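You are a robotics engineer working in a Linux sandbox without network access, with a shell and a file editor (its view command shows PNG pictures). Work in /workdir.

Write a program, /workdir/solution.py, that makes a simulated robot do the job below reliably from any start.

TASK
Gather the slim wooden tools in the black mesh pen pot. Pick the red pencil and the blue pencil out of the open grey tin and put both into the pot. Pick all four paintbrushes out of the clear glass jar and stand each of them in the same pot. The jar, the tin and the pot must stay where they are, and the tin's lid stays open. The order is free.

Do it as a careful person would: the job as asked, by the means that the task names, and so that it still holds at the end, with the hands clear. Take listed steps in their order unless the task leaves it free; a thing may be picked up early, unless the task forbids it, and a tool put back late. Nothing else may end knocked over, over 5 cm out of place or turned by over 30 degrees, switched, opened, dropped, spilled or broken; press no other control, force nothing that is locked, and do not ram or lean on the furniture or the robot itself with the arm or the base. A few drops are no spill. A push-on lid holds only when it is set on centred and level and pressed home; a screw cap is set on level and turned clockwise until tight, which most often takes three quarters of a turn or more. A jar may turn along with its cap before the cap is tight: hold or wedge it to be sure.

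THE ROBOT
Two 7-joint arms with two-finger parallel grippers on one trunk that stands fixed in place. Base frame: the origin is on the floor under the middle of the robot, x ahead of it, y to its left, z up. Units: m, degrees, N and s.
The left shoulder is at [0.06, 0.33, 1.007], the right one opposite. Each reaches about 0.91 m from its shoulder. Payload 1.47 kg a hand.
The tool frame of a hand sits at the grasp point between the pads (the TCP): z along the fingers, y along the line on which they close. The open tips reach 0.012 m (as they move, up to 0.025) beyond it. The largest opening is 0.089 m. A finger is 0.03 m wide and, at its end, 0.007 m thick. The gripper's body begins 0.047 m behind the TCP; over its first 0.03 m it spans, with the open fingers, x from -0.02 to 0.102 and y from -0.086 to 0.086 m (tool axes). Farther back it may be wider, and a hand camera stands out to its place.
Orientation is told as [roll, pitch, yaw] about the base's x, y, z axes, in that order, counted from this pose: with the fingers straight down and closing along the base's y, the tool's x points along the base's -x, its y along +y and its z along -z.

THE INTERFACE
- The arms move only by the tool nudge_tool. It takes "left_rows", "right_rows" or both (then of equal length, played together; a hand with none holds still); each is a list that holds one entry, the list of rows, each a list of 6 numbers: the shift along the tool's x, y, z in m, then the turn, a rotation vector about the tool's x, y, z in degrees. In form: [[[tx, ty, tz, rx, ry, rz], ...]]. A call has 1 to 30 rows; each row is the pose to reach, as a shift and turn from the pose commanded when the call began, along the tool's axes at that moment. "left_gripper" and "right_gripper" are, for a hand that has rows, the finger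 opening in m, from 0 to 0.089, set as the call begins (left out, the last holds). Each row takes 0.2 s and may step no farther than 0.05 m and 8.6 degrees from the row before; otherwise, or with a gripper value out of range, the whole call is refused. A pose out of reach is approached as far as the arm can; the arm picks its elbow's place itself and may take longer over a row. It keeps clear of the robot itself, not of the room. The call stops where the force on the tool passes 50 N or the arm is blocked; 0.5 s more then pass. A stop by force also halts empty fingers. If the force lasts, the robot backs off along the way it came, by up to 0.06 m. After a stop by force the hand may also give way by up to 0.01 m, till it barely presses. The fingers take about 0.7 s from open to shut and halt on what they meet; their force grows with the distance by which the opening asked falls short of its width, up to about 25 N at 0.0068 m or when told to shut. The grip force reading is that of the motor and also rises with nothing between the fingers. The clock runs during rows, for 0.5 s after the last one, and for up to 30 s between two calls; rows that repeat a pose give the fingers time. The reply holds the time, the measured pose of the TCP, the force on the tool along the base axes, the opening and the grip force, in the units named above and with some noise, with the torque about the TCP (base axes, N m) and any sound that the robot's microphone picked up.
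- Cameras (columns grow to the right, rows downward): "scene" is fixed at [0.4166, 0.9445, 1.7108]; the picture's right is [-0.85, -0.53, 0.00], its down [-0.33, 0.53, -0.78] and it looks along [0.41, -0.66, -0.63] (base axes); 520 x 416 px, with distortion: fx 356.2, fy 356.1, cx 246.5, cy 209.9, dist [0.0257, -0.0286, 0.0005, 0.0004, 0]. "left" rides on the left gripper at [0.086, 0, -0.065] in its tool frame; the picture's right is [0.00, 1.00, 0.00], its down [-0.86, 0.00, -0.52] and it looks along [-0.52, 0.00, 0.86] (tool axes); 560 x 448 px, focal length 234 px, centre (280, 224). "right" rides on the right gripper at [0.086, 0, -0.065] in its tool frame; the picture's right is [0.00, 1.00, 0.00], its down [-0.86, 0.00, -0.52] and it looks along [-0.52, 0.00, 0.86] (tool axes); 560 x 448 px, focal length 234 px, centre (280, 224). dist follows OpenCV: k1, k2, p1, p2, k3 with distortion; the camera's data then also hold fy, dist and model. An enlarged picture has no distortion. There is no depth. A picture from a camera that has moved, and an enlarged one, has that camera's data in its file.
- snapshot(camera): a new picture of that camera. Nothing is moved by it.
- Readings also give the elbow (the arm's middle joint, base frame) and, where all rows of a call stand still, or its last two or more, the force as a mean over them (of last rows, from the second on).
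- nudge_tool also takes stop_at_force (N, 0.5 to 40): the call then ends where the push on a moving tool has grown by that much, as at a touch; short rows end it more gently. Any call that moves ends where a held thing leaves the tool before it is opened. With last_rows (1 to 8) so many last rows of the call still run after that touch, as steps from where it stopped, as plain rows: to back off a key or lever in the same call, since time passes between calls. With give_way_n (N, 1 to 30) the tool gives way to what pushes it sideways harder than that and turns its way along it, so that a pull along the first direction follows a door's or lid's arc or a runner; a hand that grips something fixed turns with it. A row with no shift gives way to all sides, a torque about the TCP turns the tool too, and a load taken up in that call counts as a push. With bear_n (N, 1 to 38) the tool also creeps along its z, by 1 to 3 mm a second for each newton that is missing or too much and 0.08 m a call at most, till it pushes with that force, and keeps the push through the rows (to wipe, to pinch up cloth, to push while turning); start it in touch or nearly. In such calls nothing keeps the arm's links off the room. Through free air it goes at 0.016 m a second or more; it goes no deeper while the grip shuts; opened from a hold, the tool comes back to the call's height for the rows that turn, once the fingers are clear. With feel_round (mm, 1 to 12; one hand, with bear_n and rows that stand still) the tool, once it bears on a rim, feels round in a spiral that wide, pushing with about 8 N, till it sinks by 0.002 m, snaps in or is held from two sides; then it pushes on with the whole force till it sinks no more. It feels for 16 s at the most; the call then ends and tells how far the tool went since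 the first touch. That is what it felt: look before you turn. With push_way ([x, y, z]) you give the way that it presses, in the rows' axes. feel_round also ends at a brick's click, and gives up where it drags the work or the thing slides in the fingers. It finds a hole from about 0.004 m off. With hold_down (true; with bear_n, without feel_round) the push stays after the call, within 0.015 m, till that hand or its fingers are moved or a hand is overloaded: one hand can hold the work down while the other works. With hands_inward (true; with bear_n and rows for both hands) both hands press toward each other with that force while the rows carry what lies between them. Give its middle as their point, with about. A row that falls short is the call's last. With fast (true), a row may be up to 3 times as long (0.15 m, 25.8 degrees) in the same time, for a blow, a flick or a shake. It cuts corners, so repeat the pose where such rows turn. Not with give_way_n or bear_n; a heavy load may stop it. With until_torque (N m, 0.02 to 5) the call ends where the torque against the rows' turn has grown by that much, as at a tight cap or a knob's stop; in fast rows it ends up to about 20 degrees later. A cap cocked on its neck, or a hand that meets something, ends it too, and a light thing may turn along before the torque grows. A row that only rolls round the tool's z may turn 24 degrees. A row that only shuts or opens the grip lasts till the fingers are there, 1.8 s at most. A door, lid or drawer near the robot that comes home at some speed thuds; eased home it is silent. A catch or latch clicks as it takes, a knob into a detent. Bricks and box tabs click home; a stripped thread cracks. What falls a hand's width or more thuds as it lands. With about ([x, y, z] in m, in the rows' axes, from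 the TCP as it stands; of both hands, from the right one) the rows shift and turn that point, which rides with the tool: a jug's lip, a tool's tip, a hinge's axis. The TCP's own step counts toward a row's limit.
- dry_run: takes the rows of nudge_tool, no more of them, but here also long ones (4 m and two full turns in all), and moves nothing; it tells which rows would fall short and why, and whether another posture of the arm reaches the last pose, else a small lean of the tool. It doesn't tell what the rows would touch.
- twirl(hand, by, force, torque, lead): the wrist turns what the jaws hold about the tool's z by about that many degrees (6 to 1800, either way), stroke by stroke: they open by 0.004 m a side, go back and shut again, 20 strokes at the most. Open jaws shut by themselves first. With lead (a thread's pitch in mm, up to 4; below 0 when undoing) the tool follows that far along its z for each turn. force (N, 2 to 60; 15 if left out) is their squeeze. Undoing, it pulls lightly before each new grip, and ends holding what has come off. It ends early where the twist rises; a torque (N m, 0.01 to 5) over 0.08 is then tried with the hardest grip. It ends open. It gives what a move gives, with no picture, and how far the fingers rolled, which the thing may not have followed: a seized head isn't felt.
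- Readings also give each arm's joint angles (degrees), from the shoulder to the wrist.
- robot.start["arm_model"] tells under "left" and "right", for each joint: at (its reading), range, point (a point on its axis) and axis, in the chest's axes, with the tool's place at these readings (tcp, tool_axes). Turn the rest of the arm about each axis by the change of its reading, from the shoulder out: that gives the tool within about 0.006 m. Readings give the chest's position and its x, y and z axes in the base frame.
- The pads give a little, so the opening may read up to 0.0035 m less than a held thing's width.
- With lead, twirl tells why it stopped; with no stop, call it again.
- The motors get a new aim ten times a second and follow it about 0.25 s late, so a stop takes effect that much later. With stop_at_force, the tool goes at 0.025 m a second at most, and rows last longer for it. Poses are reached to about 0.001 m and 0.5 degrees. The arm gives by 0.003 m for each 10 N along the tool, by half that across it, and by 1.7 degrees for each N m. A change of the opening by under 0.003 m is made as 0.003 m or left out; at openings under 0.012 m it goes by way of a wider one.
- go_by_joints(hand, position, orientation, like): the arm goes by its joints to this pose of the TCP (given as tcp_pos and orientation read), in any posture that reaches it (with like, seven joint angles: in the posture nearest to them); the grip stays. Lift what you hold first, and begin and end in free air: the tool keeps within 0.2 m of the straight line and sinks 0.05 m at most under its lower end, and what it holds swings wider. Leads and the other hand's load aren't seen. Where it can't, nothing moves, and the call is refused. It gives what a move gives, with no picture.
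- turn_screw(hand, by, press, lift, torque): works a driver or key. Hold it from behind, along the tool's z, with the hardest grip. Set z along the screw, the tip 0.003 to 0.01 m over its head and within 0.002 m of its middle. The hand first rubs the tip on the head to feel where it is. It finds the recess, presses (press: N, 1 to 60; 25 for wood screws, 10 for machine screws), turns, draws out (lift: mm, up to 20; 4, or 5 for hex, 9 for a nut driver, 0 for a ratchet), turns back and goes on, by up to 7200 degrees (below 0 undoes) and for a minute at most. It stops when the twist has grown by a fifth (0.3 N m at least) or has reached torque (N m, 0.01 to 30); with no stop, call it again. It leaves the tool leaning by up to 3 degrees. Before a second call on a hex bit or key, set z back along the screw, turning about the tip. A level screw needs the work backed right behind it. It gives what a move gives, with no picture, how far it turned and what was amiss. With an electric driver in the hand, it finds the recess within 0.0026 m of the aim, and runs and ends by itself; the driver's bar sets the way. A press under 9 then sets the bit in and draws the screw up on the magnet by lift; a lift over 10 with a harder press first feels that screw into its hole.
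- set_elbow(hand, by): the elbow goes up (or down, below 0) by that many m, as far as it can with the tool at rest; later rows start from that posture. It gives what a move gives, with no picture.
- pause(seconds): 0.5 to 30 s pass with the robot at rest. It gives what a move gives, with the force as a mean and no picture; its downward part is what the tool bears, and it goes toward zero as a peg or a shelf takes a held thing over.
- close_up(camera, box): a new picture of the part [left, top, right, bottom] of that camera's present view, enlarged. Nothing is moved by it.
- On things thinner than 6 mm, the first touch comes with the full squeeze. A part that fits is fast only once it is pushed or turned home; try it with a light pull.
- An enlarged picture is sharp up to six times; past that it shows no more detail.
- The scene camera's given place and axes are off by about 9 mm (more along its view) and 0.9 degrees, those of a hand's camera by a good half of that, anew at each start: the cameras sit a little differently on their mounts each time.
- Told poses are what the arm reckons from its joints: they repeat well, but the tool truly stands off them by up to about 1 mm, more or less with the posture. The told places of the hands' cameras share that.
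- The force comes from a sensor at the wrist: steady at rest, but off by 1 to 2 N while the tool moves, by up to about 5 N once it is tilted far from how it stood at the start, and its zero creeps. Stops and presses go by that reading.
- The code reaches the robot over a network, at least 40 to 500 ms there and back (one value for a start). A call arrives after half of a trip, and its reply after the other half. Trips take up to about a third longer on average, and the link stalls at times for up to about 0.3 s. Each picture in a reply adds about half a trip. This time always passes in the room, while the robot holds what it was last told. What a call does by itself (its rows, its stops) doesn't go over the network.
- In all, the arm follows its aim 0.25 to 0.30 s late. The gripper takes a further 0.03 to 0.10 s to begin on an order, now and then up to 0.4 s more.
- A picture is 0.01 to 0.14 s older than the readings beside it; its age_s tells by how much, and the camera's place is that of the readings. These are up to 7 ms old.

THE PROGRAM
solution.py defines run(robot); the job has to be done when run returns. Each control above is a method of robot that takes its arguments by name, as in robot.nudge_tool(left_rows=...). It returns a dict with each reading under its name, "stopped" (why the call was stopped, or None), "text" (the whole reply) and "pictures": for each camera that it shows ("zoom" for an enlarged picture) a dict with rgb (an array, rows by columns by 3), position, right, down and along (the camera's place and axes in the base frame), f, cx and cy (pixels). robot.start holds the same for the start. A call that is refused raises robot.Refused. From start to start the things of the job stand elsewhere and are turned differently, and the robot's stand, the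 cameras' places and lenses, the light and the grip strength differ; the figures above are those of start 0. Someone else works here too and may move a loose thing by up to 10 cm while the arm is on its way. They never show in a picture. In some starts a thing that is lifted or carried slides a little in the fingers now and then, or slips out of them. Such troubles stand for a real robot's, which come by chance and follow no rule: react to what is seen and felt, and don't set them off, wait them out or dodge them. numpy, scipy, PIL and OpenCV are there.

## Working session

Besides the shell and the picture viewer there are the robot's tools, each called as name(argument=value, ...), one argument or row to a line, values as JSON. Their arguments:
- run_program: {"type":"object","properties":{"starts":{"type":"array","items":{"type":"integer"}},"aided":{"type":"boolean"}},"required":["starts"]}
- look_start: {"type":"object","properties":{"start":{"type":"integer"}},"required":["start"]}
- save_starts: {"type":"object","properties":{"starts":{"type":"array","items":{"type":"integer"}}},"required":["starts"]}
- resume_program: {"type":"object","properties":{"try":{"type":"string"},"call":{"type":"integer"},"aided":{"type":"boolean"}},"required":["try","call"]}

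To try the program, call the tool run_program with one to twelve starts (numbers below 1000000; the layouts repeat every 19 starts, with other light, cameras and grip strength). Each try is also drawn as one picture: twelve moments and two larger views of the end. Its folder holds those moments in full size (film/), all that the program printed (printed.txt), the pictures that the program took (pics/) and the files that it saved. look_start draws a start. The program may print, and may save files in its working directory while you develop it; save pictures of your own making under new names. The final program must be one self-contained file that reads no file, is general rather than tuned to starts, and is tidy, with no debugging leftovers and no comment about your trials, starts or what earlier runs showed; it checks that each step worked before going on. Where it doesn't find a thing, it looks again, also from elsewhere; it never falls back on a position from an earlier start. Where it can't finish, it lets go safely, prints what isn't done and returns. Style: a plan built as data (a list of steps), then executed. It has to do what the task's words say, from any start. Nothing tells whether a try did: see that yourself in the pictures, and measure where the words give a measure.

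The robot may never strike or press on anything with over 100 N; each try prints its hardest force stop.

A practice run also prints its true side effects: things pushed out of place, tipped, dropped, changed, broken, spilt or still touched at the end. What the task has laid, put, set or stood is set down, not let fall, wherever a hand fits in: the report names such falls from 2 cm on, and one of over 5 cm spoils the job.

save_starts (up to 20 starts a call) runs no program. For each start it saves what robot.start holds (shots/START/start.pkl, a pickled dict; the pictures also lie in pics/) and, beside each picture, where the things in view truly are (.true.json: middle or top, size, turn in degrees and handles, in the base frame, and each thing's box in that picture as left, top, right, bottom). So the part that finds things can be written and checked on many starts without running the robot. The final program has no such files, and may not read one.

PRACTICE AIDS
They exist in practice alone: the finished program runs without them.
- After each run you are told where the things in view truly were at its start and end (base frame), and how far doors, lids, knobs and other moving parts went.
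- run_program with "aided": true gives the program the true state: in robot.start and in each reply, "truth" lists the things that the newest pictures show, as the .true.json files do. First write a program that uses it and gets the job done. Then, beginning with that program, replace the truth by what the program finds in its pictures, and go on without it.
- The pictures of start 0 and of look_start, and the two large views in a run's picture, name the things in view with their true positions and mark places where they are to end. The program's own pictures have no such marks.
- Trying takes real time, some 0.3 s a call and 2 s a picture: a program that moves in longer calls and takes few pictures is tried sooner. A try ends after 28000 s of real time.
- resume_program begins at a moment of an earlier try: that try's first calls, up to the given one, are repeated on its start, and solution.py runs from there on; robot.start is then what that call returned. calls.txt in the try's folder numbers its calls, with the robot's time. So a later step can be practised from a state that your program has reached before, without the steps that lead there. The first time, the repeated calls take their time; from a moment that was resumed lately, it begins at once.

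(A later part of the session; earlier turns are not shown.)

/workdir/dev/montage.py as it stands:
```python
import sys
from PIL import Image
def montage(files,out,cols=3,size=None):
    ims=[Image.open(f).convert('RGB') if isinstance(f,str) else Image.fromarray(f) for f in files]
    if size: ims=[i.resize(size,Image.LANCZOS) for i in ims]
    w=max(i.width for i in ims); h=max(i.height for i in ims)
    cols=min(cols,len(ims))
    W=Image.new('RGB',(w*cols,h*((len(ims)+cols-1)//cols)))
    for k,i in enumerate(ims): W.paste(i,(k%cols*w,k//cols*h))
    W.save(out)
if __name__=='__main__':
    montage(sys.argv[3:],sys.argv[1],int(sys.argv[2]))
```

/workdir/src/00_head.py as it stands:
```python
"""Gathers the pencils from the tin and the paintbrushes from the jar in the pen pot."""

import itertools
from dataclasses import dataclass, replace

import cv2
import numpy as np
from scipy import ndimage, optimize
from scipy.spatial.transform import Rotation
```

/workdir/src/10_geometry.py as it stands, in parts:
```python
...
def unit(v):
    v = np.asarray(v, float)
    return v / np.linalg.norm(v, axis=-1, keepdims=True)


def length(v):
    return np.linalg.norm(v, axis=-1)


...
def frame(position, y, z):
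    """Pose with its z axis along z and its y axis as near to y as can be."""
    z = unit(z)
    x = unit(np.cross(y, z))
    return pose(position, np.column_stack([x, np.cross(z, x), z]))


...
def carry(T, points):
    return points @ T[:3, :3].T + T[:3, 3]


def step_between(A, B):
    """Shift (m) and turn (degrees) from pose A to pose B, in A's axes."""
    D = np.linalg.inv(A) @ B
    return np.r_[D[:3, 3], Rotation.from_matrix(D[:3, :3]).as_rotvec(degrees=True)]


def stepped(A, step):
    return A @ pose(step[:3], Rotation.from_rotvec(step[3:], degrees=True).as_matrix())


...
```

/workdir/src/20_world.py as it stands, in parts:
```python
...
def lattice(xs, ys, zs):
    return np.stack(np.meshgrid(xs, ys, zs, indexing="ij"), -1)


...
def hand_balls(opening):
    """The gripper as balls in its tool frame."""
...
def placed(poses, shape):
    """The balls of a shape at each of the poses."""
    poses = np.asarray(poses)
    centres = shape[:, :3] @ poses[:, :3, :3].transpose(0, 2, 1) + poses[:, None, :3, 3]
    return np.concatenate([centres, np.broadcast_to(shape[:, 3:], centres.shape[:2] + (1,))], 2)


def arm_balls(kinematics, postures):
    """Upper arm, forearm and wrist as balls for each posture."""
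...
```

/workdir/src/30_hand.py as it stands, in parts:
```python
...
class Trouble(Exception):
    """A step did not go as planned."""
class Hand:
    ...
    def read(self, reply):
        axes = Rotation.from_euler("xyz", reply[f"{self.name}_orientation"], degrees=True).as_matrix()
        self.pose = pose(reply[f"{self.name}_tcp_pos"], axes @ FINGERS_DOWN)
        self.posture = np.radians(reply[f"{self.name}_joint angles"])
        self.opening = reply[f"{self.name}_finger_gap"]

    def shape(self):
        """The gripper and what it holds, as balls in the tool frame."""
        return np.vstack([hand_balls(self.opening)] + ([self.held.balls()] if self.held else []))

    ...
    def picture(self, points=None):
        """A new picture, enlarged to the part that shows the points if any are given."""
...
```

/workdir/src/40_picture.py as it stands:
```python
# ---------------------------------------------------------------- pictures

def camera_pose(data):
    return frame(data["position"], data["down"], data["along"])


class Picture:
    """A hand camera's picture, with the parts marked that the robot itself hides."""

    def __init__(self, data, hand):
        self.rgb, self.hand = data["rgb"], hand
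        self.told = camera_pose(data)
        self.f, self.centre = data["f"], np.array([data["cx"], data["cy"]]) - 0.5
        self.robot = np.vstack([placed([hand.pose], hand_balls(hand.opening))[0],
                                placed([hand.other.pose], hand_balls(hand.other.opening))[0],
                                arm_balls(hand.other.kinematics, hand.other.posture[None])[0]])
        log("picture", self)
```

```bash
cd /workdir; python3 - <<'EOF'
import sys; sys.path.insert(0,'dev')
import pickle
from montage import montage
d=pickle.load(open('runs/004_start0/data.pkl','rb'))
P=d['pics']
montage([p['rgb'] for p in P if p['tag']!='survey']+[P[4]['rgb']],'dev/m.png',3)
print([(p['tag'],p['f']) for p in P])
EOF
cat > dev/devlog.py <<'EOF'
import pickle, time
LOGF=open('log.txt','w')
def note(*a):
    print(*a,file=LOGF); LOGF.flush()
def log(what,*a):
    if what=='play':
        hand,reply,goal=a
        m=step_between(goal,hand.pose)
        note('  play',hand.name,'t=%.1f'%reply['time_s'],reply[hand.name+'_tcp_pos'],'miss %.1fmm %.1fdeg'%(1000*length(m[:3]),length(m[3:])),'gap',hand.opening,'F',reply[hand.name+'_wrist_force'],np.round(reply[hand.name+'_joint angles']).astype(int).tolist(),reply['stopped'] or '', reply.get('sound',''))
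EOF
sed -i 's/print(/note(/g' dev/collect.py
cat src/00_head.py dev/devlog.py src/10_geometry.py src/20_world.py src/30_hand.py src/40_picture.py dev/collect.py > solution.py
```

```text
[('survey', 233.5), ('survey', 233.5), ('survey', 233.5), ('survey', 233.5), ('survey', 233.5), ('survey', 233.5), ('survey', 233.5), ('survey', 233.5), ('survey', 233.5), ('survey', 233.5), ('jar', 590.9), ('jar', 586.3), ('jar', 679.2), ('jar', 857.3), ('pot', 798.4), ('pot', 677.4), ('tin', 506.7), ('tin', 504.8)]
```

View /workdir/dev/m.png

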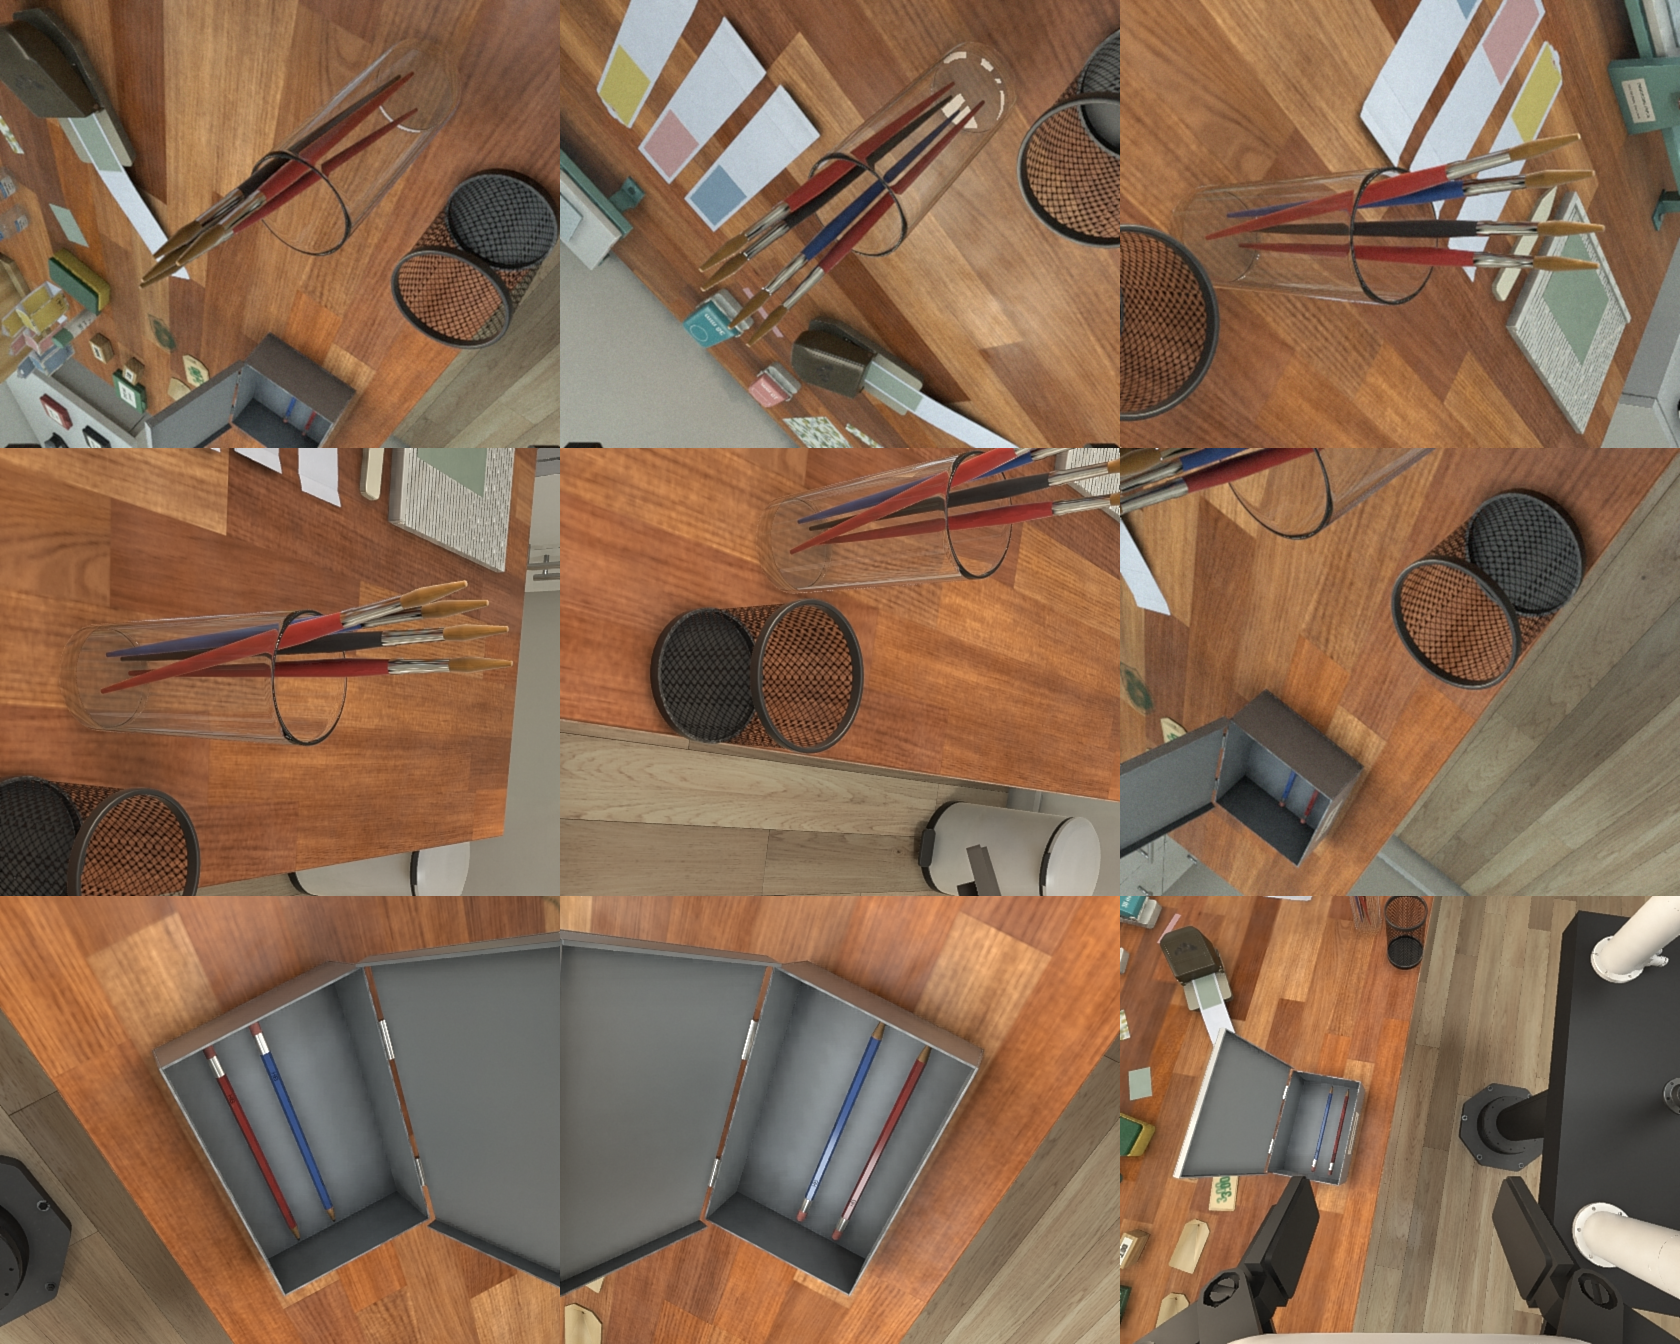

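run_program(
  starts=[1,2,3,4,5,6,7,8,9,10,13,14],
  aided=true,
)

```text
start 1: the program ran to its end; ended at 74 s after 43 calls; force stops 0; side effects: none; picture: runs/005_start1/film.png
truly, at the start (base frame, m): art brush middle [0.631, -0.23, 0.926], turned -72.0 degrees; pen pot top [0.556, 0.093, 0.804], turned -180.0 degrees; display stand middle [1.253, 0.605, 0.935], turned -90.0 degrees; art brush middle [0.642, -0.224, 0.926], turned -40.0 degrees; art brush middle [0.647, -0.207, 0.926], turned 7.0 degrees; art brush middle [0.64, -0.197, 0.924], turned 4.0 degrees; pencil middle [0.622, 0.27, 0.806], turned -90.0 degrees; pencil middle [0.588, 0.27, 0.806], turned -90.0 degrees; brush jar middle [0.625, -0.21, 0.875], turned -90.0 degrees; pen pot middle [0.556, 0.093, 0.849], turned -180.0 degrees
truly, at the end (base frame, m): pen pot top [0.556, 0.093, 0.804], turned -180.0 degrees; display stand middle [1.253, 0.605, 0.935], turned -90.0 degrees; pencil middle [0.622, 0.27, 0.806], turned -90.0 degrees; pencil middle [0.588, 0.27, 0.806], turned -90.0 degrees; cash tin lid middle [0.706, 0.27, 0.924], turned to 105.0 degrees (shut 0.0, open 105.0); pen pot middle [0.556, 0.093, 0.849], turned -180.0 degrees; cash tin middle [0.622, 0.27, 0.829], turned -90.0 degrees; smeared price tag middle [0.787, 0.415, 0.802], turned -81.0 degrees; brush jar middle [0.625, -0.21, 0.875], turned -90.0 degrees
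truly, parts that move: cash tin lid turns from 0 (shut) to 105 (open) degrees: 105 at the start, 105 to 105 on the way, 105 at the end

start 2: the program ran to its end; ended at 81 s after 44 calls; force stops 0; side effects: none; picture: runs/005_start2/film.png
truly, at the start (base frame, m): art brush middle [0.631, -0.18, 0.926], turned -72.0 degrees; pen pot top [0.664, 0.021, 0.804], turned 79.0 degrees; display stand middle [1.242, 0.699, 0.935], turned 88.0 degrees; art brush middle [0.642, -0.174, 0.926], turned -40.0 degrees; art brush middle [0.647, -0.157, 0.926], turned 7.0 degrees; art brush middle [0.64, -0.147, 0.924], turned 4.0 degrees; pencil middle [0.622, 0.32, 0.806], turned -90.0 degrees; pencil middle [0.588, 0.32, 0.806], turned -90.0 degrees; brush jar middle [0.625, -0.16, 0.875], turned -90.0 degrees
truly, at the end (base frame, m): art brush middle [0.631, -0.18, 0.926], turned -72.0 degrees; pen pot top [0.664, 0.021, 0.804], turned 79.0 degrees; display stand middle [1.242, 0.699, 0.935], turned 88.0 degrees; art brush middle [0.642, -0.174, 0.926], turned -40.0 degrees; art brush middle [0.647, -0.157, 0.926], turned 7.0 degrees; art brush middle [0.64, -0.147, 0.924], turned 4.0 degrees; pencil middle [0.622, 0.32, 0.806], turned -90.0 degrees; pencil middle [0.588, 0.32, 0.806], turned -90.0 degrees; cash tin lid middle [0.706, 0.32, 0.924], turned to 105.0 degrees (shut 0.0, open 105.0); cash tin middle [0.622, 0.32, 0.829], turned -90.0 degrees; pen pot middle [0.664, 0.021, 0.849], turned 79.0 degrees; smeared price tag middle [0.787, 0.465, 0.802], turned -81.0 degrees
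truly, parts that move: cash tin lid turns from 0 (shut) to 105 (open) degrees: 105 at the start, 105 to 105 on the way, 105 at the end

start 3: the program ran to its end; ended at 95 s after 45 calls; force stops 0; side effects: none; picture: runs/005_start3/film.png
truly, at the start (base frame, m): art brush middle [0.681, -0.23, 0.926], turned -72.0 degrees; display stand middle [1.303, 0.605, 0.935], turned -90.0 degrees; art brush middle [0.692, -0.224, 0.926], turned -40.0 degrees; art brush middle [0.697, -0.207, 0.926], turned 7.0 degrees; art brush middle [0.69, -0.197, 0.924], turned 4.0 degrees; pencil middle [0.672, 0.27, 0.806], turned -90.0 degrees; pencil middle [0.638, 0.27, 0.806], turned -90.0 degrees; pen pot middle [0.647, 0.079, 0.849], turned 141.0 degrees; cash tin middle [0.672, 0.27, 0.829], turned -90.0 degrees
truly, at the end (base frame, m): art brush middle [0.681, -0.23, 0.926], turned -72.0 degrees; pen pot top [0.647, 0.079, 0.804], turned 141.0 degrees; display stand middle [1.303, 0.605, 0.935], turned -90.0 degrees; art brush middle [0.692, -0.224, 0.926], turned -40.0 degrees; art brush middle [0.697, -0.207, 0.926], turned 7.0 degrees; art brush middle [0.69, -0.197, 0.924], turned 4.0 degrees; pencil middle [0.672, 0.27, 0.806], turned -90.0 degrees; pencil middle [0.638, 0.27, 0.806], turned -90.0 degrees; cash tin lid middle [0.756, 0.27, 0.924], turned to 105.0 degrees (shut 0.0, open 105.0); pen pot middle [0.647, 0.079, 0.849], turned 141.0 degrees; cash tin middle [0.672, 0.27, 0.829], turned -90.0 degrees; smeared price tag middle [0.837, 0.415, 0.802], turned -81.0 degrees
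truly, parts that move: cash tin lid turns from 0 (shut) to 105 (open) degrees: 105 at the start, 105 to 105 on the way, 105 at the end

start 4: the program ran to its end; ended at 86 s after 44 calls; force stops 0; side effects: none; picture: runs/005_start4/film.png
truly, at the start (base frame, m): art brush middle [0.581, -0.23, 0.926], turned -72.0 degrees; pen pot top [0.614, -0.044, 0.804], turned -52.0 degrees; display stand middle [1.203, 0.605, 0.935], turned -90.0 degrees; art brush middle [0.592, -0.224, 0.926], turned -40.0 degrees; art brush middle [0.597, -0.207, 0.926], turned 7.0 degrees; art brush middle [0.59, -0.197, 0.924], turned 4.0 degrees; pencil middle [0.572, 0.27, 0.806], turned -90.0 degrees; pencil middle [0.538, 0.27, 0.806], turned -90.0 degrees; cash tin lid middle [0.656, 0.27, 0.924], turned to 105.0 degrees (shut 0.0, open 105.0)
truly, at the end (base frame, m): art brush middle [0.581, -0.23, 0.926], turned -72.0 degrees; pen pot top [0.614, -0.044, 0.804], turned -52.0 degrees; display stand middle [1.203, 0.605, 0.935], turned -90.0 degrees; art brush middle [0.592, -0.224, 0.926], turned -40.0 degrees; art brush middle [0.597, -0.207, 0.926], turned 7.0 degrees; art brush middle [0.59, -0.197, 0.924], turned 4.0 degrees; pencil middle [0.572, 0.27, 0.806], turned -90.0 degrees; pencil middle [0.538, 0.27, 0.806], turned -90.0 degrees; cash tin lid middle [0.656, 0.27, 0.924], turned to 105.0 degrees (shut 0.0, open 105.0); cash tin middle [0.572, 0.27, 0.829], turned -90.0 degrees; pen pot middle [0.614, -0.044, 0.849], turned -52.0 degrees; brush jar middle [0.575, -0.21, 0.875], turned -90.0 degrees; smeared price tag middle [0.737, 0.415, 0.802], turned -81.0 degrees
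truly, parts that move: cash tin lid turns from 0 (shut) to 105 (open) degrees: 105 at the start, 105 to 105 on the way, 105 at the end

start 5: the program ran to its end; ended at 78 s after 44 calls; force stops 0; side effects: none; picture: runs/005_start5/film.png
truly, at the start (base frame, m): art brush middle [0.631, -0.23, 0.926], turned -72.0 degrees; pen pot top [0.634, -0.064, 0.804], turned 83.0 degrees; display stand middle [1.235, 0.604, 0.935], turned 95.0 degrees; art brush middle [0.642, -0.224, 0.926], turned -40.0 degrees; art brush middle [0.647, -0.207, 0.926], turned 7.0 degrees; art brush middle [0.64, -0.197, 0.924], turned 4.0 degrees; pencil middle [0.622, 0.27, 0.806], turned -90.0 degrees; pencil middle [0.588, 0.27, 0.806], turned -90.0 degrees; brush jar middle [0.625, -0.21, 0.875], turned -90.0 degrees; cash tin lid middle [0.706, 0.27, 0.924], turned to 105.0 degrees (shut 0.0, open 105.0); cash tin middle [0.622, 0.27, 0.829], turned -90.0 degrees; pen pot middle [0.634, -0.064, 0.849], turned 83.0 degrees
truly, at the end (base frame, m): art brush middle [0.631, -0.23, 0.926], turned -72.0 degrees; pen pot top [0.634, -0.064, 0.804], turned 83.0 degrees; display stand middle [1.235, 0.604, 0.935], turned 95.0 degrees; art brush middle [0.642, -0.224, 0.926], turned -40.0 degrees; art brush middle [0.647, -0.207, 0.926], turned 7.0 degrees; art brush middle [0.64, -0.197, 0.924], turned 4.0 degrees; pencil middle [0.622, 0.27, 0.806], turned -90.0 degrees; pencil middle [0.588, 0.27, 0.806], turned -90.0 degrees; cash tin lid middle [0.706, 0.27, 0.924], turned to 105.0 degrees (shut 0.0, open 105.0); cash tin middle [0.622, 0.27, 0.829], turned -90.0 degrees; pen pot middle [0.634, -0.064, 0.849], turned 83.0 degrees; smeared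 price tag middle [0.787, 0.415, 0.802], turned -81.0 degrees; brush jar middle [0.625, -0.21, 0.875], turned -90.0 degrees
truly, parts that move: cash tin lid turns from 0 (shut) to 105 (open) degrees: 105 at the start, 105 to 105 on the way, 105 at the end

start 6: the program ran to its end; ended at 78 s after 44 calls; force stops 0; side effects: none; picture: runs/005_start6/film.png
truly, at the start (base frame, m): art brush middle [0.581, -0.28, 0.926], turned -72.0 degrees; pen pot top [0.546, -0.049, 0.804], turned -58.0 degrees; display stand middle [1.203, 0.555, 0.935], turned -90.0 degrees; art brush middle [0.592, -0.274, 0.926], turned -40.0 degrees; art brush middle [0.597, -0.257, 0.926], turned 7.0 degrees; art brush middle [0.59, -0.247, 0.924], turned 4.0 degrees; pencil middle [0.572, 0.22, 0.806], turned -90.0 degrees; pencil middle [0.538, 0.22, 0.806], turned -90.0 degrees; pen pot middle [0.546, -0.049, 0.849], turned -58.0 degrees; cash tin lid middle [0.656, 0.22, 0.924], turned to 105.0 degrees (shut 0.0, open 105.0); cash tin middle [0.572, 0.22, 0.829], turned -90.0 degrees
truly, at the end (base frame, m): art brush middle [0.581, -0.28, 0.926], turned -72.0 degrees; pen pot top [0.546, -0.049, 0.804], turned -58.0 degrees; display stand middle [1.203, 0.555, 0.935], turned -90.0 degrees; art brush middle [0.592, -0.274, 0.926], turned -40.0 degrees; art brush middle [0.597, -0.257, 0.926], turned 7.0 degrees; art brush middle [0.59, -0.247, 0.924], turned 4.0 degrees; pencil middle [0.572, 0.22, 0.806], turned -90.0 degrees; pencil middle [0.538, 0.22, 0.806], turned -90.0 degrees; cash tin lid middle [0.656, 0.22, 0.924], turned to 105.0 degrees (shut 0.0, open 105.0); cash tin middle [0.572, 0.22, 0.829], turned -90.0 degrees;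 pen pot middle [0.546, -0.049, 0.849], turned -58.0 degrees; brush jar middle [0.575, -0.26, 0.875], turned -90.0 degrees; smeared price tag middle [0.737, 0.365, 0.802], turned -81.0 degrees
truly, parts that move: cash tin lid turns from 0 (shut) to 105 (open) degrees: 105 at the start, 105 to 105 on the way, 105 at the end

start 7: the program ran to its end; ended at 77 s after 44 calls; force stops 0; side effects: none; picture: runs/005_start7/film.png
truly, at the start (base frame, m): art brush middle [0.581, -0.23, 0.926], turned -72.0 degrees; pen pot top [0.631, -0.065, 0.804], turned -50.0 degrees; display stand middle [1.236, 0.654, 0.935], turned 91.0 degrees; art brush middle [0.592, -0.224, 0.926], turned -40.0 degrees; art brush middle [0.597, -0.207, 0.926], turned 7.0 degrees; art brush middle [0.59, -0.197, 0.924], turned 4.0 degrees; pencil middle [0.572, 0.27, 0.806], turned -90.0 degrees; pencil middle [0.538, 0.27, 0.806], turned -90.0 degrees; brush jar middle [0.575, -0.21, 0.875], turned -90.0 degrees; cash tin lid middle [0.656, 0.27, 0.924], turned to 105.0 degrees (shut 0.0, open 105.0); pen pot middle [0.631, -0.065, 0.849], turned -50.0 degrees; cash tin middle [0.572, 0.27, 0.829], turned -90.0 degrees
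truly, at the end (base frame, m): art brush middle [0.581, -0.23, 0.926], turned -72.0 degrees; display stand middle [1.236, 0.654, 0.935], turned 91.0 degrees; art brush middle [0.592, -0.224, 0.926], turned -40.0 degrees; art brush middle [0.597, -0.207, 0.926], turned 7.0 degrees; art brush middle [0.59, -0.197, 0.924], turned 4.0 degrees; pencil middle [0.572, 0.27, 0.806], turned -90.0 degrees; pencil middle [0.538, 0.27, 0.806], turned -90.0 degrees; cash tin lid middle [0.656, 0.27, 0.924], turned to 105.0 degrees (shut 0.0, open 105.0); cash tin middle [0.572, 0.27, 0.829], turned -90.0 degrees; pen pot middle [0.631, -0.065, 0.849], turned -50.0 degrees; brush jar middle [0.575, -0.21, 0.875], turned -90.0 degrees; smeared price tag middle [0.737, 0.415, 0.802], turned -81.0 degrees
truly, parts that move: cash tin lid turns from 0 (shut) to 105 (open) degrees: 105 at the start, 105 to 105 on the way, 105 at the end

start 8: the program ran to its end; ended at 78 s after 43 calls; force stops 0; side effects: none; picture: runs/005_start8/film.png
truly, at the start (base frame, m): art brush middle [0.581, -0.23, 0.926], turned -72.0 degrees; pen pot top [0.699, 0.101, 0.804], turned -95.0 degrees; display stand middle [1.203, 0.605, 0.935], turned -90.0 degrees; art brush middle [0.592, -0.224, 0.926], turned -40.0 degrees; art brush middle [0.597, -0.207, 0.926], turned 7.0 degrees; art brush middle [0.59, -0.197, 0.924], turned 4.0 degrees; pencil middle [0.572, 0.27, 0.806], turned -90.0 degrees; pencil middle [0.538, 0.27, 0.806], turned -90.0 degrees; brush jar middle [0.575, -0.21, 0.875], turned -90.0 degrees; cash tin lid middle [0.656, 0.27, 0.924], turned to 105.0 degrees (shut 0.0, open 105.0)
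truly, at the end (base frame, m): art brush middle [0.581, -0.23, 0.926], turned -72.0 degrees; pen pot top [0.699, 0.101, 0.804], turned -95.0 degrees; display stand middle [1.203, 0.605, 0.935], turned -90.0 degrees; art brush middle [0.592, -0.224, 0.926], turned -40.0 degrees; art brush middle [0.597, -0.207, 0.926], turned 7.0 degrees; art brush middle [0.59, -0.197, 0.924], turned 4.0 degrees; pencil middle [0.572, 0.27, 0.806], turned -90.0 degrees; pencil middle [0.538, 0.27, 0.806], turned -90.0 degrees; cash tin lid middle [0.656, 0.27, 0.924], turned to 105.0 degrees (shut 0.0, open 105.0); cash tin middle [0.572, 0.27, 0.829], turned -90.0 degrees; pen pot middle [0.699, 0.101, 0.849], turned -95.0 degrees; brush jar middle [0.575, -0.21, 0.875], turned -90.0 degrees; smeared price tag middle [0.737, 0.415, 0.802], turned -81.0 degrees
truly, parts that move: cash tin lid turns from 0 (shut) to 105 (open) degrees: 105 at the start, 105 to 105 on the way, 105 at the end; tag topper punch lever turns from 0 (shut) to 11 (open) degrees: -0 at the start, -0 to -0 on the way, -0 at the end

start 9: the program ran to its end; ended at 81 s after 45 calls; force stops 0; side effects: none; picture: runs/005_start9/film.png
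truly, at the start (base frame, m): art brush middle [0.681, -0.23, 0.926], turned -72.0 degrees; pen pot top [0.575, -0.178, 0.804], turned -169.0 degrees; display stand middle [1.334, 0.611, 0.935], turned -94.0 degrees; art brush middle [0.692, -0.224, 0.926], turned -40.0 degrees; art brush middle [0.697, -0.207, 0.926], turned 7.0 degrees; art brush middle [0.69, -0.196, 0.924], turned 4.0 degrees; pencil middle [0.672, 0.27, 0.806], turned -90.0 degrees; pencil middle [0.638, 0.27, 0.806], turned -90.0 degrees; pen pot middle [0.575, -0.178, 0.849], turned -169.0 degrees
truly, at the end (base frame, m): pen pot top [0.575, -0.178, 0.804], turned -169.0 degrees; display stand middle [1.334, 0.611, 0.935], turned -94.0 degrees; pencil middle [0.672, 0.27, 0.806], turned -90.0 degrees; pencil middle [0.638, 0.27, 0.806], turned -90.0 degrees; cash tin lid middle [0.756, 0.27, 0.924], turned to 105.0 degrees (shut 0.0, open 105.0); cash tin middle [0.672, 0.27, 0.829], turned -90.0 degrees; smeared price tag middle [0.837, 0.415, 0.802], turned -81.0 degrees
truly, parts that move: cash tin lid turns from 0 (shut) to 105 (open) degrees: 105 at the start, 105 to 105 on the way, 105 at the end

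start 10: the program ran to its end; ended at 80 s after 44 calls; force stops 0; side effects: none; picture: runs/005_start10/film.png
truly, at the start (base frame, m): art brush middle [0.631, -0.23, 0.926], turned -72.0 degrees; pen pot top [0.747, 0.133, 0.804], turned 175.0 degrees; display stand middle [1.251, 0.586, 0.935], turned -109.0 degrees; art brush middle [0.642, -0.224, 0.926], turned -40.0 degrees; art brush middle [0.647, -0.207, 0.926], turned 7.0 degrees; art brush middle [0.64, -0.197, 0.924], turned 4.0 degrees; pencil middle [0.622, 0.27, 0.806], turned -90.0 degrees; pencil middle [0.588, 0.27, 0.806], turned -90.0 degrees; cash tin lid middle [0.706, 0.27, 0.924], turned to 105.0 degrees (shut 0.0, open 105.0); cash tin middle [0.622, 0.27, 0.829], turned -90.0 degrees; pen pot middle [0.747, 0.133, 0.849], turned 175.0 degrees
truly, at the end (base frame, m): art brush middle [0.631, -0.23, 0.926], turned -72.0 degrees; pen pot top [0.747, 0.133, 0.804], turned 175.0 degrees; display stand middle [1.251, 0.586, 0.935], turned -109.0 degrees; art brush middle [0.642, -0.224, 0.926], turned -40.0 degrees; art brush middle [0.647, -0.207, 0.926], turned 7.0 degrees; art brush middle [0.64, -0.197, 0.924], turned 4.0 degrees; pencil middle [0.622, 0.27, 0.806], turned -90.0 degrees; pencil middle [0.588, 0.27, 0.806], turned -90.0 degrees; cash tin lid middle [0.706, 0.27, 0.924], turned to 105.0 degrees (shut 0.0, open 105.0); cash tin middle [0.622, 0.27, 0.829], turned -90.0 degrees; pen pot middle [0.747, 0.133, 0.849], turned 175.0 degrees; smeared price tag middle [0.787, 0.415, 0.802], turned -81.0 degrees; brush jar middle [0.625, -0.21, 0.875], turned -90.0 degrees
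truly, parts that move: cash tin lid turns from 0 (shut) to 105 (open) degrees: 105 at the start, 105 to 105 on the way, 105 at the end; tag topper punch lever turns from 0 (shut) to 11 (open) degrees: -0 at the start, -0 to -0 on the way, -0 at the end

start 13: the program ran to its end; ended at 100 s after 43 calls; force stops 0; side effects: none; picture: runs/005_start13/film.png
truly, at the start (base frame, m): art brush middle [0.631, -0.28, 0.926], turned -72.0 degrees; pen pot top [0.547, -0.095, 0.804], turned -77.0 degrees; display stand middle [1.253, 0.555, 0.935], turned -90.0 degrees; art brush middle [0.642, -0.274, 0.926], turned -40.0 degrees; art brush middle [0.647, -0.257, 0.926], turned 7.0 degrees; art brush middle [0.64, -0.247, 0.924], turned 4.0 degrees; pencil middle [0.622, 0.22, 0.806], turned -90.0 degrees; pencil middle [0.588, 0.22, 0.806], turned -90.0 degrees; pen pot middle [0.547, -0.095, 0.849], turned -77.0 degrees; cash tin lid middle [0.706, 0.22, 0.924], turned to 105.0 degrees (shut 0.0, open 105.0); brush jar middle [0.625, -0.26, 0.875], turned -90.0 degrees
truly, at the end (base frame, m): art brush middle [0.631, -0.28, 0.926], turned -72.0 degrees; pen pot top [0.547, -0.095, 0.804], turned -77.0 degrees; display stand middle [1.253, 0.555, 0.935], turned -90.0 degrees; art brush middle [0.642, -0.274, 0.926], turned -40.0 degrees; art brush middle [0.647, -0.257, 0.926], turned 7.0 degrees; art brush middle [0.64, -0.247, 0.924], turned 4.0 degrees; pencil middle [0.622, 0.22, 0.806], turned -90.0 degrees; pencil middle [0.588, 0.22, 0.806], turned -90.0 degrees; cash tin lid middle [0.706, 0.22, 0.924], turned to 105.0 degrees (shut 0.0, open 105.0); cash tin middle [0.622, 0.22, 0.829], turned -90.0 degrees; pen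 pot middle [0.547, -0.095, 0.849], turned -77.0 degrees; brush jar middle [0.625, -0.26, 0.875], turned -90.0 degrees; smeared price tag middle [0.787, 0.365, 0.802], turned -81.0 degrees
truly, parts that move: cash tin lid turns from 0 (shut) to 105 (open) degrees: 105 at the start, 105 to 105 on the way, 105 at the end

start 14: the program ran to its end; ended at 79 s after 45 calls; force stops 0; side effects: none; picture: runs/005_start14/film.png
truly, at the start (base frame, m): art brush middle [0.681, -0.18, 0.926], turned -72.0 degrees; pen pot top [0.741, 0.126, 0.804], turned 138.0 degrees; display stand middle [1.309, 0.63, 0.935], turned -86.0 degrees; art brush middle [0.692, -0.174, 0.926], turned -40.0 degrees; art brush middle [0.697, -0.157, 0.926], turned 7.0 degrees; art brush middle [0.69, -0.147, 0.924], turned 4.0 degrees; pencil middle [0.672, 0.32, 0.806], turned -90.0 degrees
truly, at the end (base frame, m): art brush middle [0.681, -0.18, 0.926], turned -72.0 degrees; pen pot top [0.741, 0.126, 0.804], turned 138.0 degrees; display stand middle [1.309, 0.63, 0.935], turned -86.0 degrees; art brush middle [0.692, -0.174, 0.926], turned -40.0 degrees; art brush middle [0.697, -0.157, 0.926], turned 7.0 degrees; art brush middle [0.69, -0.147, 0.924], turned 4.0 degrees; pencil middle [0.672, 0.32, 0.806], turned -90.0 degrees; pencil middle [0.638, 0.32, 0.806], turned -90.0 degrees; cash tin lid middle [0.756, 0.32, 0.924], turned to 105.0 degrees (shut 0.0, open 105.0); cash tin middle [0.672, 0.32, 0.829], turned -90.0 degrees; pen pot middle [0.741, 0.126, 0.849], turned 138.0 degrees; smeared price tag middle [0.837, 0.465, 0.802], turned -81.0 degrees
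truly, parts that move: cash tin lid turns from 0 (shut) to 105 (open) degrees: 105 at the start, 105 to 105 on the way, 105 at the end
```

```bash
cd /workdir; cat > src/40_picture.py <<'EOF'
# ---------------------------------------------------------------- pictures

def camera_pose(data):
    return frame(data["position"], data["down"], data["along"])


def smooth(image, sigma):
    return cv2.GaussianBlur(image, (0, 0), sigma)


class Picture:
    """A hand camera's picture, which knows where the robot itself is in the way."""

    def __init__(self, data, hand):
        self.rgb, self.hand = data["rgb"], hand
        self.told = camera_pose(data)
        self.f, self.centre = data["f"], np.array([data["cx"], data["cy"]]) - 0.5
        self.robot = np.vstack([placed([hand.pose], hand_balls(hand.opening))[0],
                                placed([hand.other.pose], hand_balls(hand.other.opening))[0],
                                arm_balls(hand.other.kinematics, hand.other.posture[None])[0]])
        log("picture", self)

    @property
    def camera(self):
        return self.told @ self.hand.mount_error

    def project(self, points):
        """Pixels of the points, and their distances along the view."""
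        camera = self.camera
        seen = (points - camera[:3, 3]) @ camera[:3, :3]
        depth = np.maximum(seen[..., 2], 1e-3)
        return self.f * seen[..., :2] / depth[..., None] + self.centre, depth

    def rays(self, pixels):
        """Lines of sight in the camera's own axes, scaled to unit depth."""
        flat = (pixels - self.centre) / self.f
        return np.concatenate([flat, np.ones_like(flat[..., :1])], -1)

    @cached_property
    def free_depth(self):
        """How far each coarse pixel sees before it meets the robot."""
        height, width = self.rgb.shape[:2]
        rays = self.rays(np.stack(np.meshgrid(np.arange(0, width, 4), np.arange(0, height, 4)), -1) + 1.5)
        sight, depth = unit(rays), np.full(rays.shape[:2], 9.0)
        for centre, radius in zip(carry(np.linalg.inv(self.camera), self.robot[:, :3]), self.robot[:, 3] + 0.002):
            far = length(centre)
            if far > radius + 0.012:
                covered = sight @ centre > np.sqrt(far ** 2 - radius ** 2)
                depth[covered] = np.minimum(depth[covered], (far - radius / 2) * sight[covered, 2])
        return depth

    def shows(self, points):
        """Which of the points are inside the picture and not behind the robot."""
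        pixels, depth = self.project(points)
        size = np.array(self.rgb.shape[1::-1])
        inside = ((pixels > 1) & (pixels < size - 2)).all(-1) & (depth > 0.03)
        cell = (np.clip(pixels, 0, size - 1) // 4).astype(int)
        return inside & (depth < self.free_depth[cell[..., 1], cell[..., 0]])

    def sample(self, image, points):
        return pick(image, self.project(points)[0])

    @cached_property
    def logs(self):
        """Logarithms of the linear colours."""
        return smooth(2.2 * np.log((self.rgb.astype(np.float32) + 8) / 263), 0.7)


def pick(image, pixels):
    """The image's values between its pixels."""
    flat = np.clip(pixels, -9, 9999).reshape(-1, 2).astype(np.float32)
    rows = np.resize(flat, (len(flat) // 1000 + 1, 1000, 2))
    values = cv2.remap(image, rows, None, cv2.INTER_LINEAR, borderMode=cv2.BORDER_REPLICATE)
    return values.reshape((-1,) + image.shape[2:])[:len(flat)].reshape(pixels.shape[:-1] + image.shape[2:])


# ---------------------------------------------------------------- the table and the cameras' true mounts

BENCH = (0.40, 1.10), (-0.60, 0.60)


def plan_grid(height, cell, area=BENCH):
    return lattice(np.arange(*area[0], cell), np.arange(*area[1], cell), [height])[:, :, 0]


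def grain_from_above(picture, grid, fine, coarse):
    """The pattern on a level grid as this picture shows it, and where it shows it well."""
    grey = picture.sample(picture.logs.mean(2), grid)
    valid = picture.shows(grid) & (length(grid - picture.camera[:3, 3]) < 0.75)
    return smooth(grey, fine) - smooth(grey, coarse), valid


def rough_table_height(pictures):
    """The height at which the pictures agree best about the table's pattern."""
    def agreement(height):
        views = [grain_from_above(p, plan_grid(height, 0.005), 1.5, 6) for p in pictures]
        signs = np.array([np.tanh(grain / 0.05) * valid for grain, valid in views])
        return (signs.sum(0) ** 2 - (signs ** 2).sum(0)).sum() / (signs ** 2).sum()
    return max(np.arange(0.66, 0.96, 0.01), key=agreement)


def peak_offset(a, b, c):
    return 0.5 * (a - c) / min(a - 2 * b + c, -1e-9)


def table_matches(pictures, height, reach):
    """Pairs of rays to the same spot of the table: (picture, ray, picture, ray)."""
    cell, half = 0.0015, 16
    grid = plan_grid(height, cell)
    views = [grain_from_above(p, grid, 0.8, 7) for p in pictures]
    span = half + int(reach / cell)
    inner = [ndimage.minimum_filter(valid, 2 * half + 9) for _, valid in views]
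    spots = list(itertools.product(range(span, grid.shape[0] - span, 30), range(span, grid.shape[1] - span, 30)))
    matches = []
    for (a, b), (i, j) in itertools.product(itertools.combinations(range(len(pictures)), 2), spots):
        if not (inner[a][i, j] and inner[b][i, j]):
            continue
        patch = views[a][0][i - half:i + half + 1, j - half:j + half + 1]
        fit = cv2.matchTemplate(views[b][0][i - span:i + span + 1, j - span:j + span + 1], patch, cv2.TM_CCOEFF_NORMED)
        u, v = np.unravel_index(fit.argmax(), fit.shape)
        if fit[u, v] < 0.75 or min(u, v) < 2 or max(u, v) > len(fit) - 3:
            continue
        around = fit[u - 2:u + 3, v - 2:v + 3].copy()
        around[1:4, 1:4] = 0
        if around.max() > fit[u, v] - 0.03:
            continue
        shift = np.array([u + peak_offset(*fit[u - 1:u + 2, v]), v + peak_offset(*fit[u, v - 1:v + 2])]) - span + half
        there = grid[i, j] + np.r_[shift * cell, 0]
        matches.append((a, pictures[a].rays(pictures[a].project(grid[i, j])[0]),
                        b, pictures[b].rays(pictures[b].project(there)[0])))
    return matches


def calibrate(hands, pictures):
    """Corrects the cameras' mounts until all pictures agree about the table; returns its height."""
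    spread = np.tile([0.005] * 3 + [0.5] * 3, len(hands))
    guess = np.r_[np.zeros(len(spread)), rough_table_height(pictures)]

    def adopt(values):
        for hand, error in zip(hands, (values[:-1] * spread).reshape(-1, 6)):
            hand.mount_error = stepped(np.eye(4), error)

    def misfit(values):
        adopt(values)
        cameras = np.array([p.camera for p in pictures])
        spots = []
        for index, rays in ((first, first_rays), (second, second_rays)):
            origin, sight = cameras[index, :3, 3], np.einsum("nij,nj->ni", cameras[index, :3, :3], rays)
            spots.append(origin + sight * ((values[-1] - origin[:, 2]) / sight[:, 2])[:, None])
        return np.r_[(spots[0] - spots[1])[:, :2].ravel() / 0.001, values[:-1]]

    for reach, tolerances in ((0.030, (8, 2)), (0.009, (1,))):
        matches = table_matches(pictures, guess[-1], reach)
        if len(matches) < 60:
            raise Trouble("the table's pattern is not recognised")
        first, first_rays, second, second_rays = (np.array(column) for column in zip(*matches))
        for tolerance in tolerances:
            guess = optimize.least_squares(misfit, guess, loss="cauchy", f_scale=tolerance, x_scale="jac").x
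        adopt(guess)
    log("calibration", guess, misfit(guess), spread)
    return guess[-1]
EOF
sed -i 's/^from dataclasses import dataclass, replace/from dataclasses import dataclass, replace\nfrom functools import cached_property/' src/00_head.py
cat > dev/off.py <<'EOF'
import glob,pickle,time,sys,json,os,types
sys.path.insert(0,'/workdir/dev')
for f in sorted(glob.glob('/workdir/src/*.py')): exec(compile(open(f).read(),f,'exec'))
from montage import montage
np.set_printoptions(precision=4,suppress=True,linewidth=170)
LAST={}
def log(what,*a): LAST[what]=a
def note(*a): pass
class FH:
    def __init__(s,n): s.name=n; s.mount_error=np.eye(4)
def mkpic(p,hands):
    P=Picture.__new__(Picture); P.rgb=p['rgb']; P.hand=hands[p['hand']]; P.told=p['told']; P.f=p['f']; P.centre=p['centre']; P.robot=p['robot']; P.tag=p['tag']; P.tool=p['tool']; P.opening=p['opening']; return P
def load(d,cal=True):
    data=pickle.load(open(d+'/data.pkl','rb'))
    hands={n:FH(n) for n in('left','right')}
    pics=[mkpic(p,hands) for p in data['pics']]
    tr={}
    for t in data['truth']+data['truth2']:
        c=t.get('centre',t.get('top'))
        tr.setdefault(t['name'],set()).add(tuple(c[:2]) if t['name']=='pen pot' else tuple(c))
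    tr={k:np.array(sorted(v)) for k,v in tr.items()}
    table=None
    if cal:
        f=d+'/cal.pkl'
        if not os.path.exists(f):
            table=calibrate(list(hands.values()),[p for p in pics if p.tag=='survey'])
            pickle.dump((table,{n:h.mount_error for n,h in hands.items()}),open(f,'wb'))
        table,m=pickle.load(open(f,'rb'))
        for n in m: hands[n].mount_error=m[n]
    return hands,pics,tr,table
DIRS=['runs/004_start0']+sorted(glob.glob('runs/005_start*'),key=lambda s:int(s.split('start')[1]))
EOF
cat > dev/t_cal.py <<'EOF'
exec(open('/workdir/dev/off.py').read())
for d in DIRS:
    t0=time.time()
    if os.path.exists(d+'/cal.pkl'): os.remove(d+'/cal.pkl')
    hands,pics,tr,table=load(d)
    g,m,sp=LAST['calibration']
    print(d[-7:],'z=%.4f'%table,'n',len(m)//2,'med %.2f'%np.median(np.abs(m)),'p90 %.2f'%np.percentile(np.abs(m),90),((g[:-1]*sp)*np.tile([1000]*3+[1]*3,2)).round(1),'%.1fs'%(time.time()-t0))
EOF
python3 dev/t_cal.py
```

```text
_start0 z=0.7990 n 1102 med 0.52 p90 1.49 [-2.5 -4.  -5.6 -0.4 -0.3 -0.2  4.6  2.3 -9.3 -0.  -0.3 -0.4] 4.4s
_start1 z=0.8001 n 1033 med 0.46 p90 1.58 [-3.1  2.2  0.8 -0.2  0.1 -0.1  1.1 -3.9  1.3 -0.1  0.1  0.2] 4.4s
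_start2 z=0.8002 n 943 med 0.39 p90 1.43 [-1.2 -4.5 -1.5 -0.4  0.6  0.1  2.9 -2.5 -9.8  0.3  0.4 -0.1] 4.4s
_start3 z=0.8001 n 1112 med 0.26 p90 1.06 [ 0.1  0.5  1.  -0.1  0.1 -0.4  3.6 -4.8  3.1  0.2 -0.1  0.5] 4.2s
_start4 z=0.7994 n 1203 med 0.30 p90 1.21 [-0.4  3.7  2.2  0.7  0.4  0.2  3.7 -2.4 -4.1 -0.2 -0.   0.2] 4.5s
_start5 z=0.8008 n 1119 med 0.29 p90 1.18 [ 1.1 -1.7  9.7  0.3  0.5 -0.5  2.1 -0.2  2.8  0.1  0.1  0.4] 4.5s
_start6 z=0.8009 n 1350 med 0.37 p90 1.25 [ 0.   0.6  3.  -0.5 -0.3 -0.  -2.8  0.6 10.3  0.1  0.7 -0.5] 4.7s
_start7 z=0.7997 n 1150 med 0.37 p90 1.38 [-4.   2.7 -8.4 -0.  -0.3  0.   2.7 -1.8 -3.2  0.1  0.4 -0.1] 4.6s
_start8 z=0.7986 n 1700 med 0.31 p90 1.09 [-2.2  2.3 -1.6 -0.4  0.3  0.1  4.  -2.5  8.4  0.2  0.1  0.2] 4.6s
_start9 z=0.7997 n 1115 med 0.28 p90 1.16 [ -8.4   1.3 -10.5  -0.3   0.4  -0.4  -2.    3.1  -3.9   0.5  -0.   -0. ] 4.4s
start10 z=0.7984 n 1253 med 0.44 p90 1.32 [ 7.8 -5.3 10.4  0.2  0.1  0.1 -1.7 -4.9  5.8 -0.1 -0.1 -0.5] 4.4s
start13 z=0.7993 n 1176 med 0.32 p90 1.08 [ 3.6 -0.3  1.7 -0.5  0.2  0.5  1.9  0.8  7.3 -0.2  0.1  0.6] 4.5s
start14 z=0.7994 n 929 med 0.33 p90 1.36 [  0.4  -0.7 -18.9   0.   -0.   -0.3   2.6  -4.2 -10.9  -0.3  -0.4  -0.5] 4.5s
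```

```bash
cd /workdir; cat > dev/t_v.py <<'EOF'
exec(open('/workdir/dev/off.py').read())
ims=[]
for k,d in enumerate(DIRS[1:]):
    hands,pics,tr,table=load(d)
    J=[p for p in pics if p.tag=='jar']
    ims.append(J[[1,3,2][k%3]].rgb)
montage(ims,'dev/m.png',4,(420,336))
EOF
python3 dev/t_v.py
```

```text
(no output)
```

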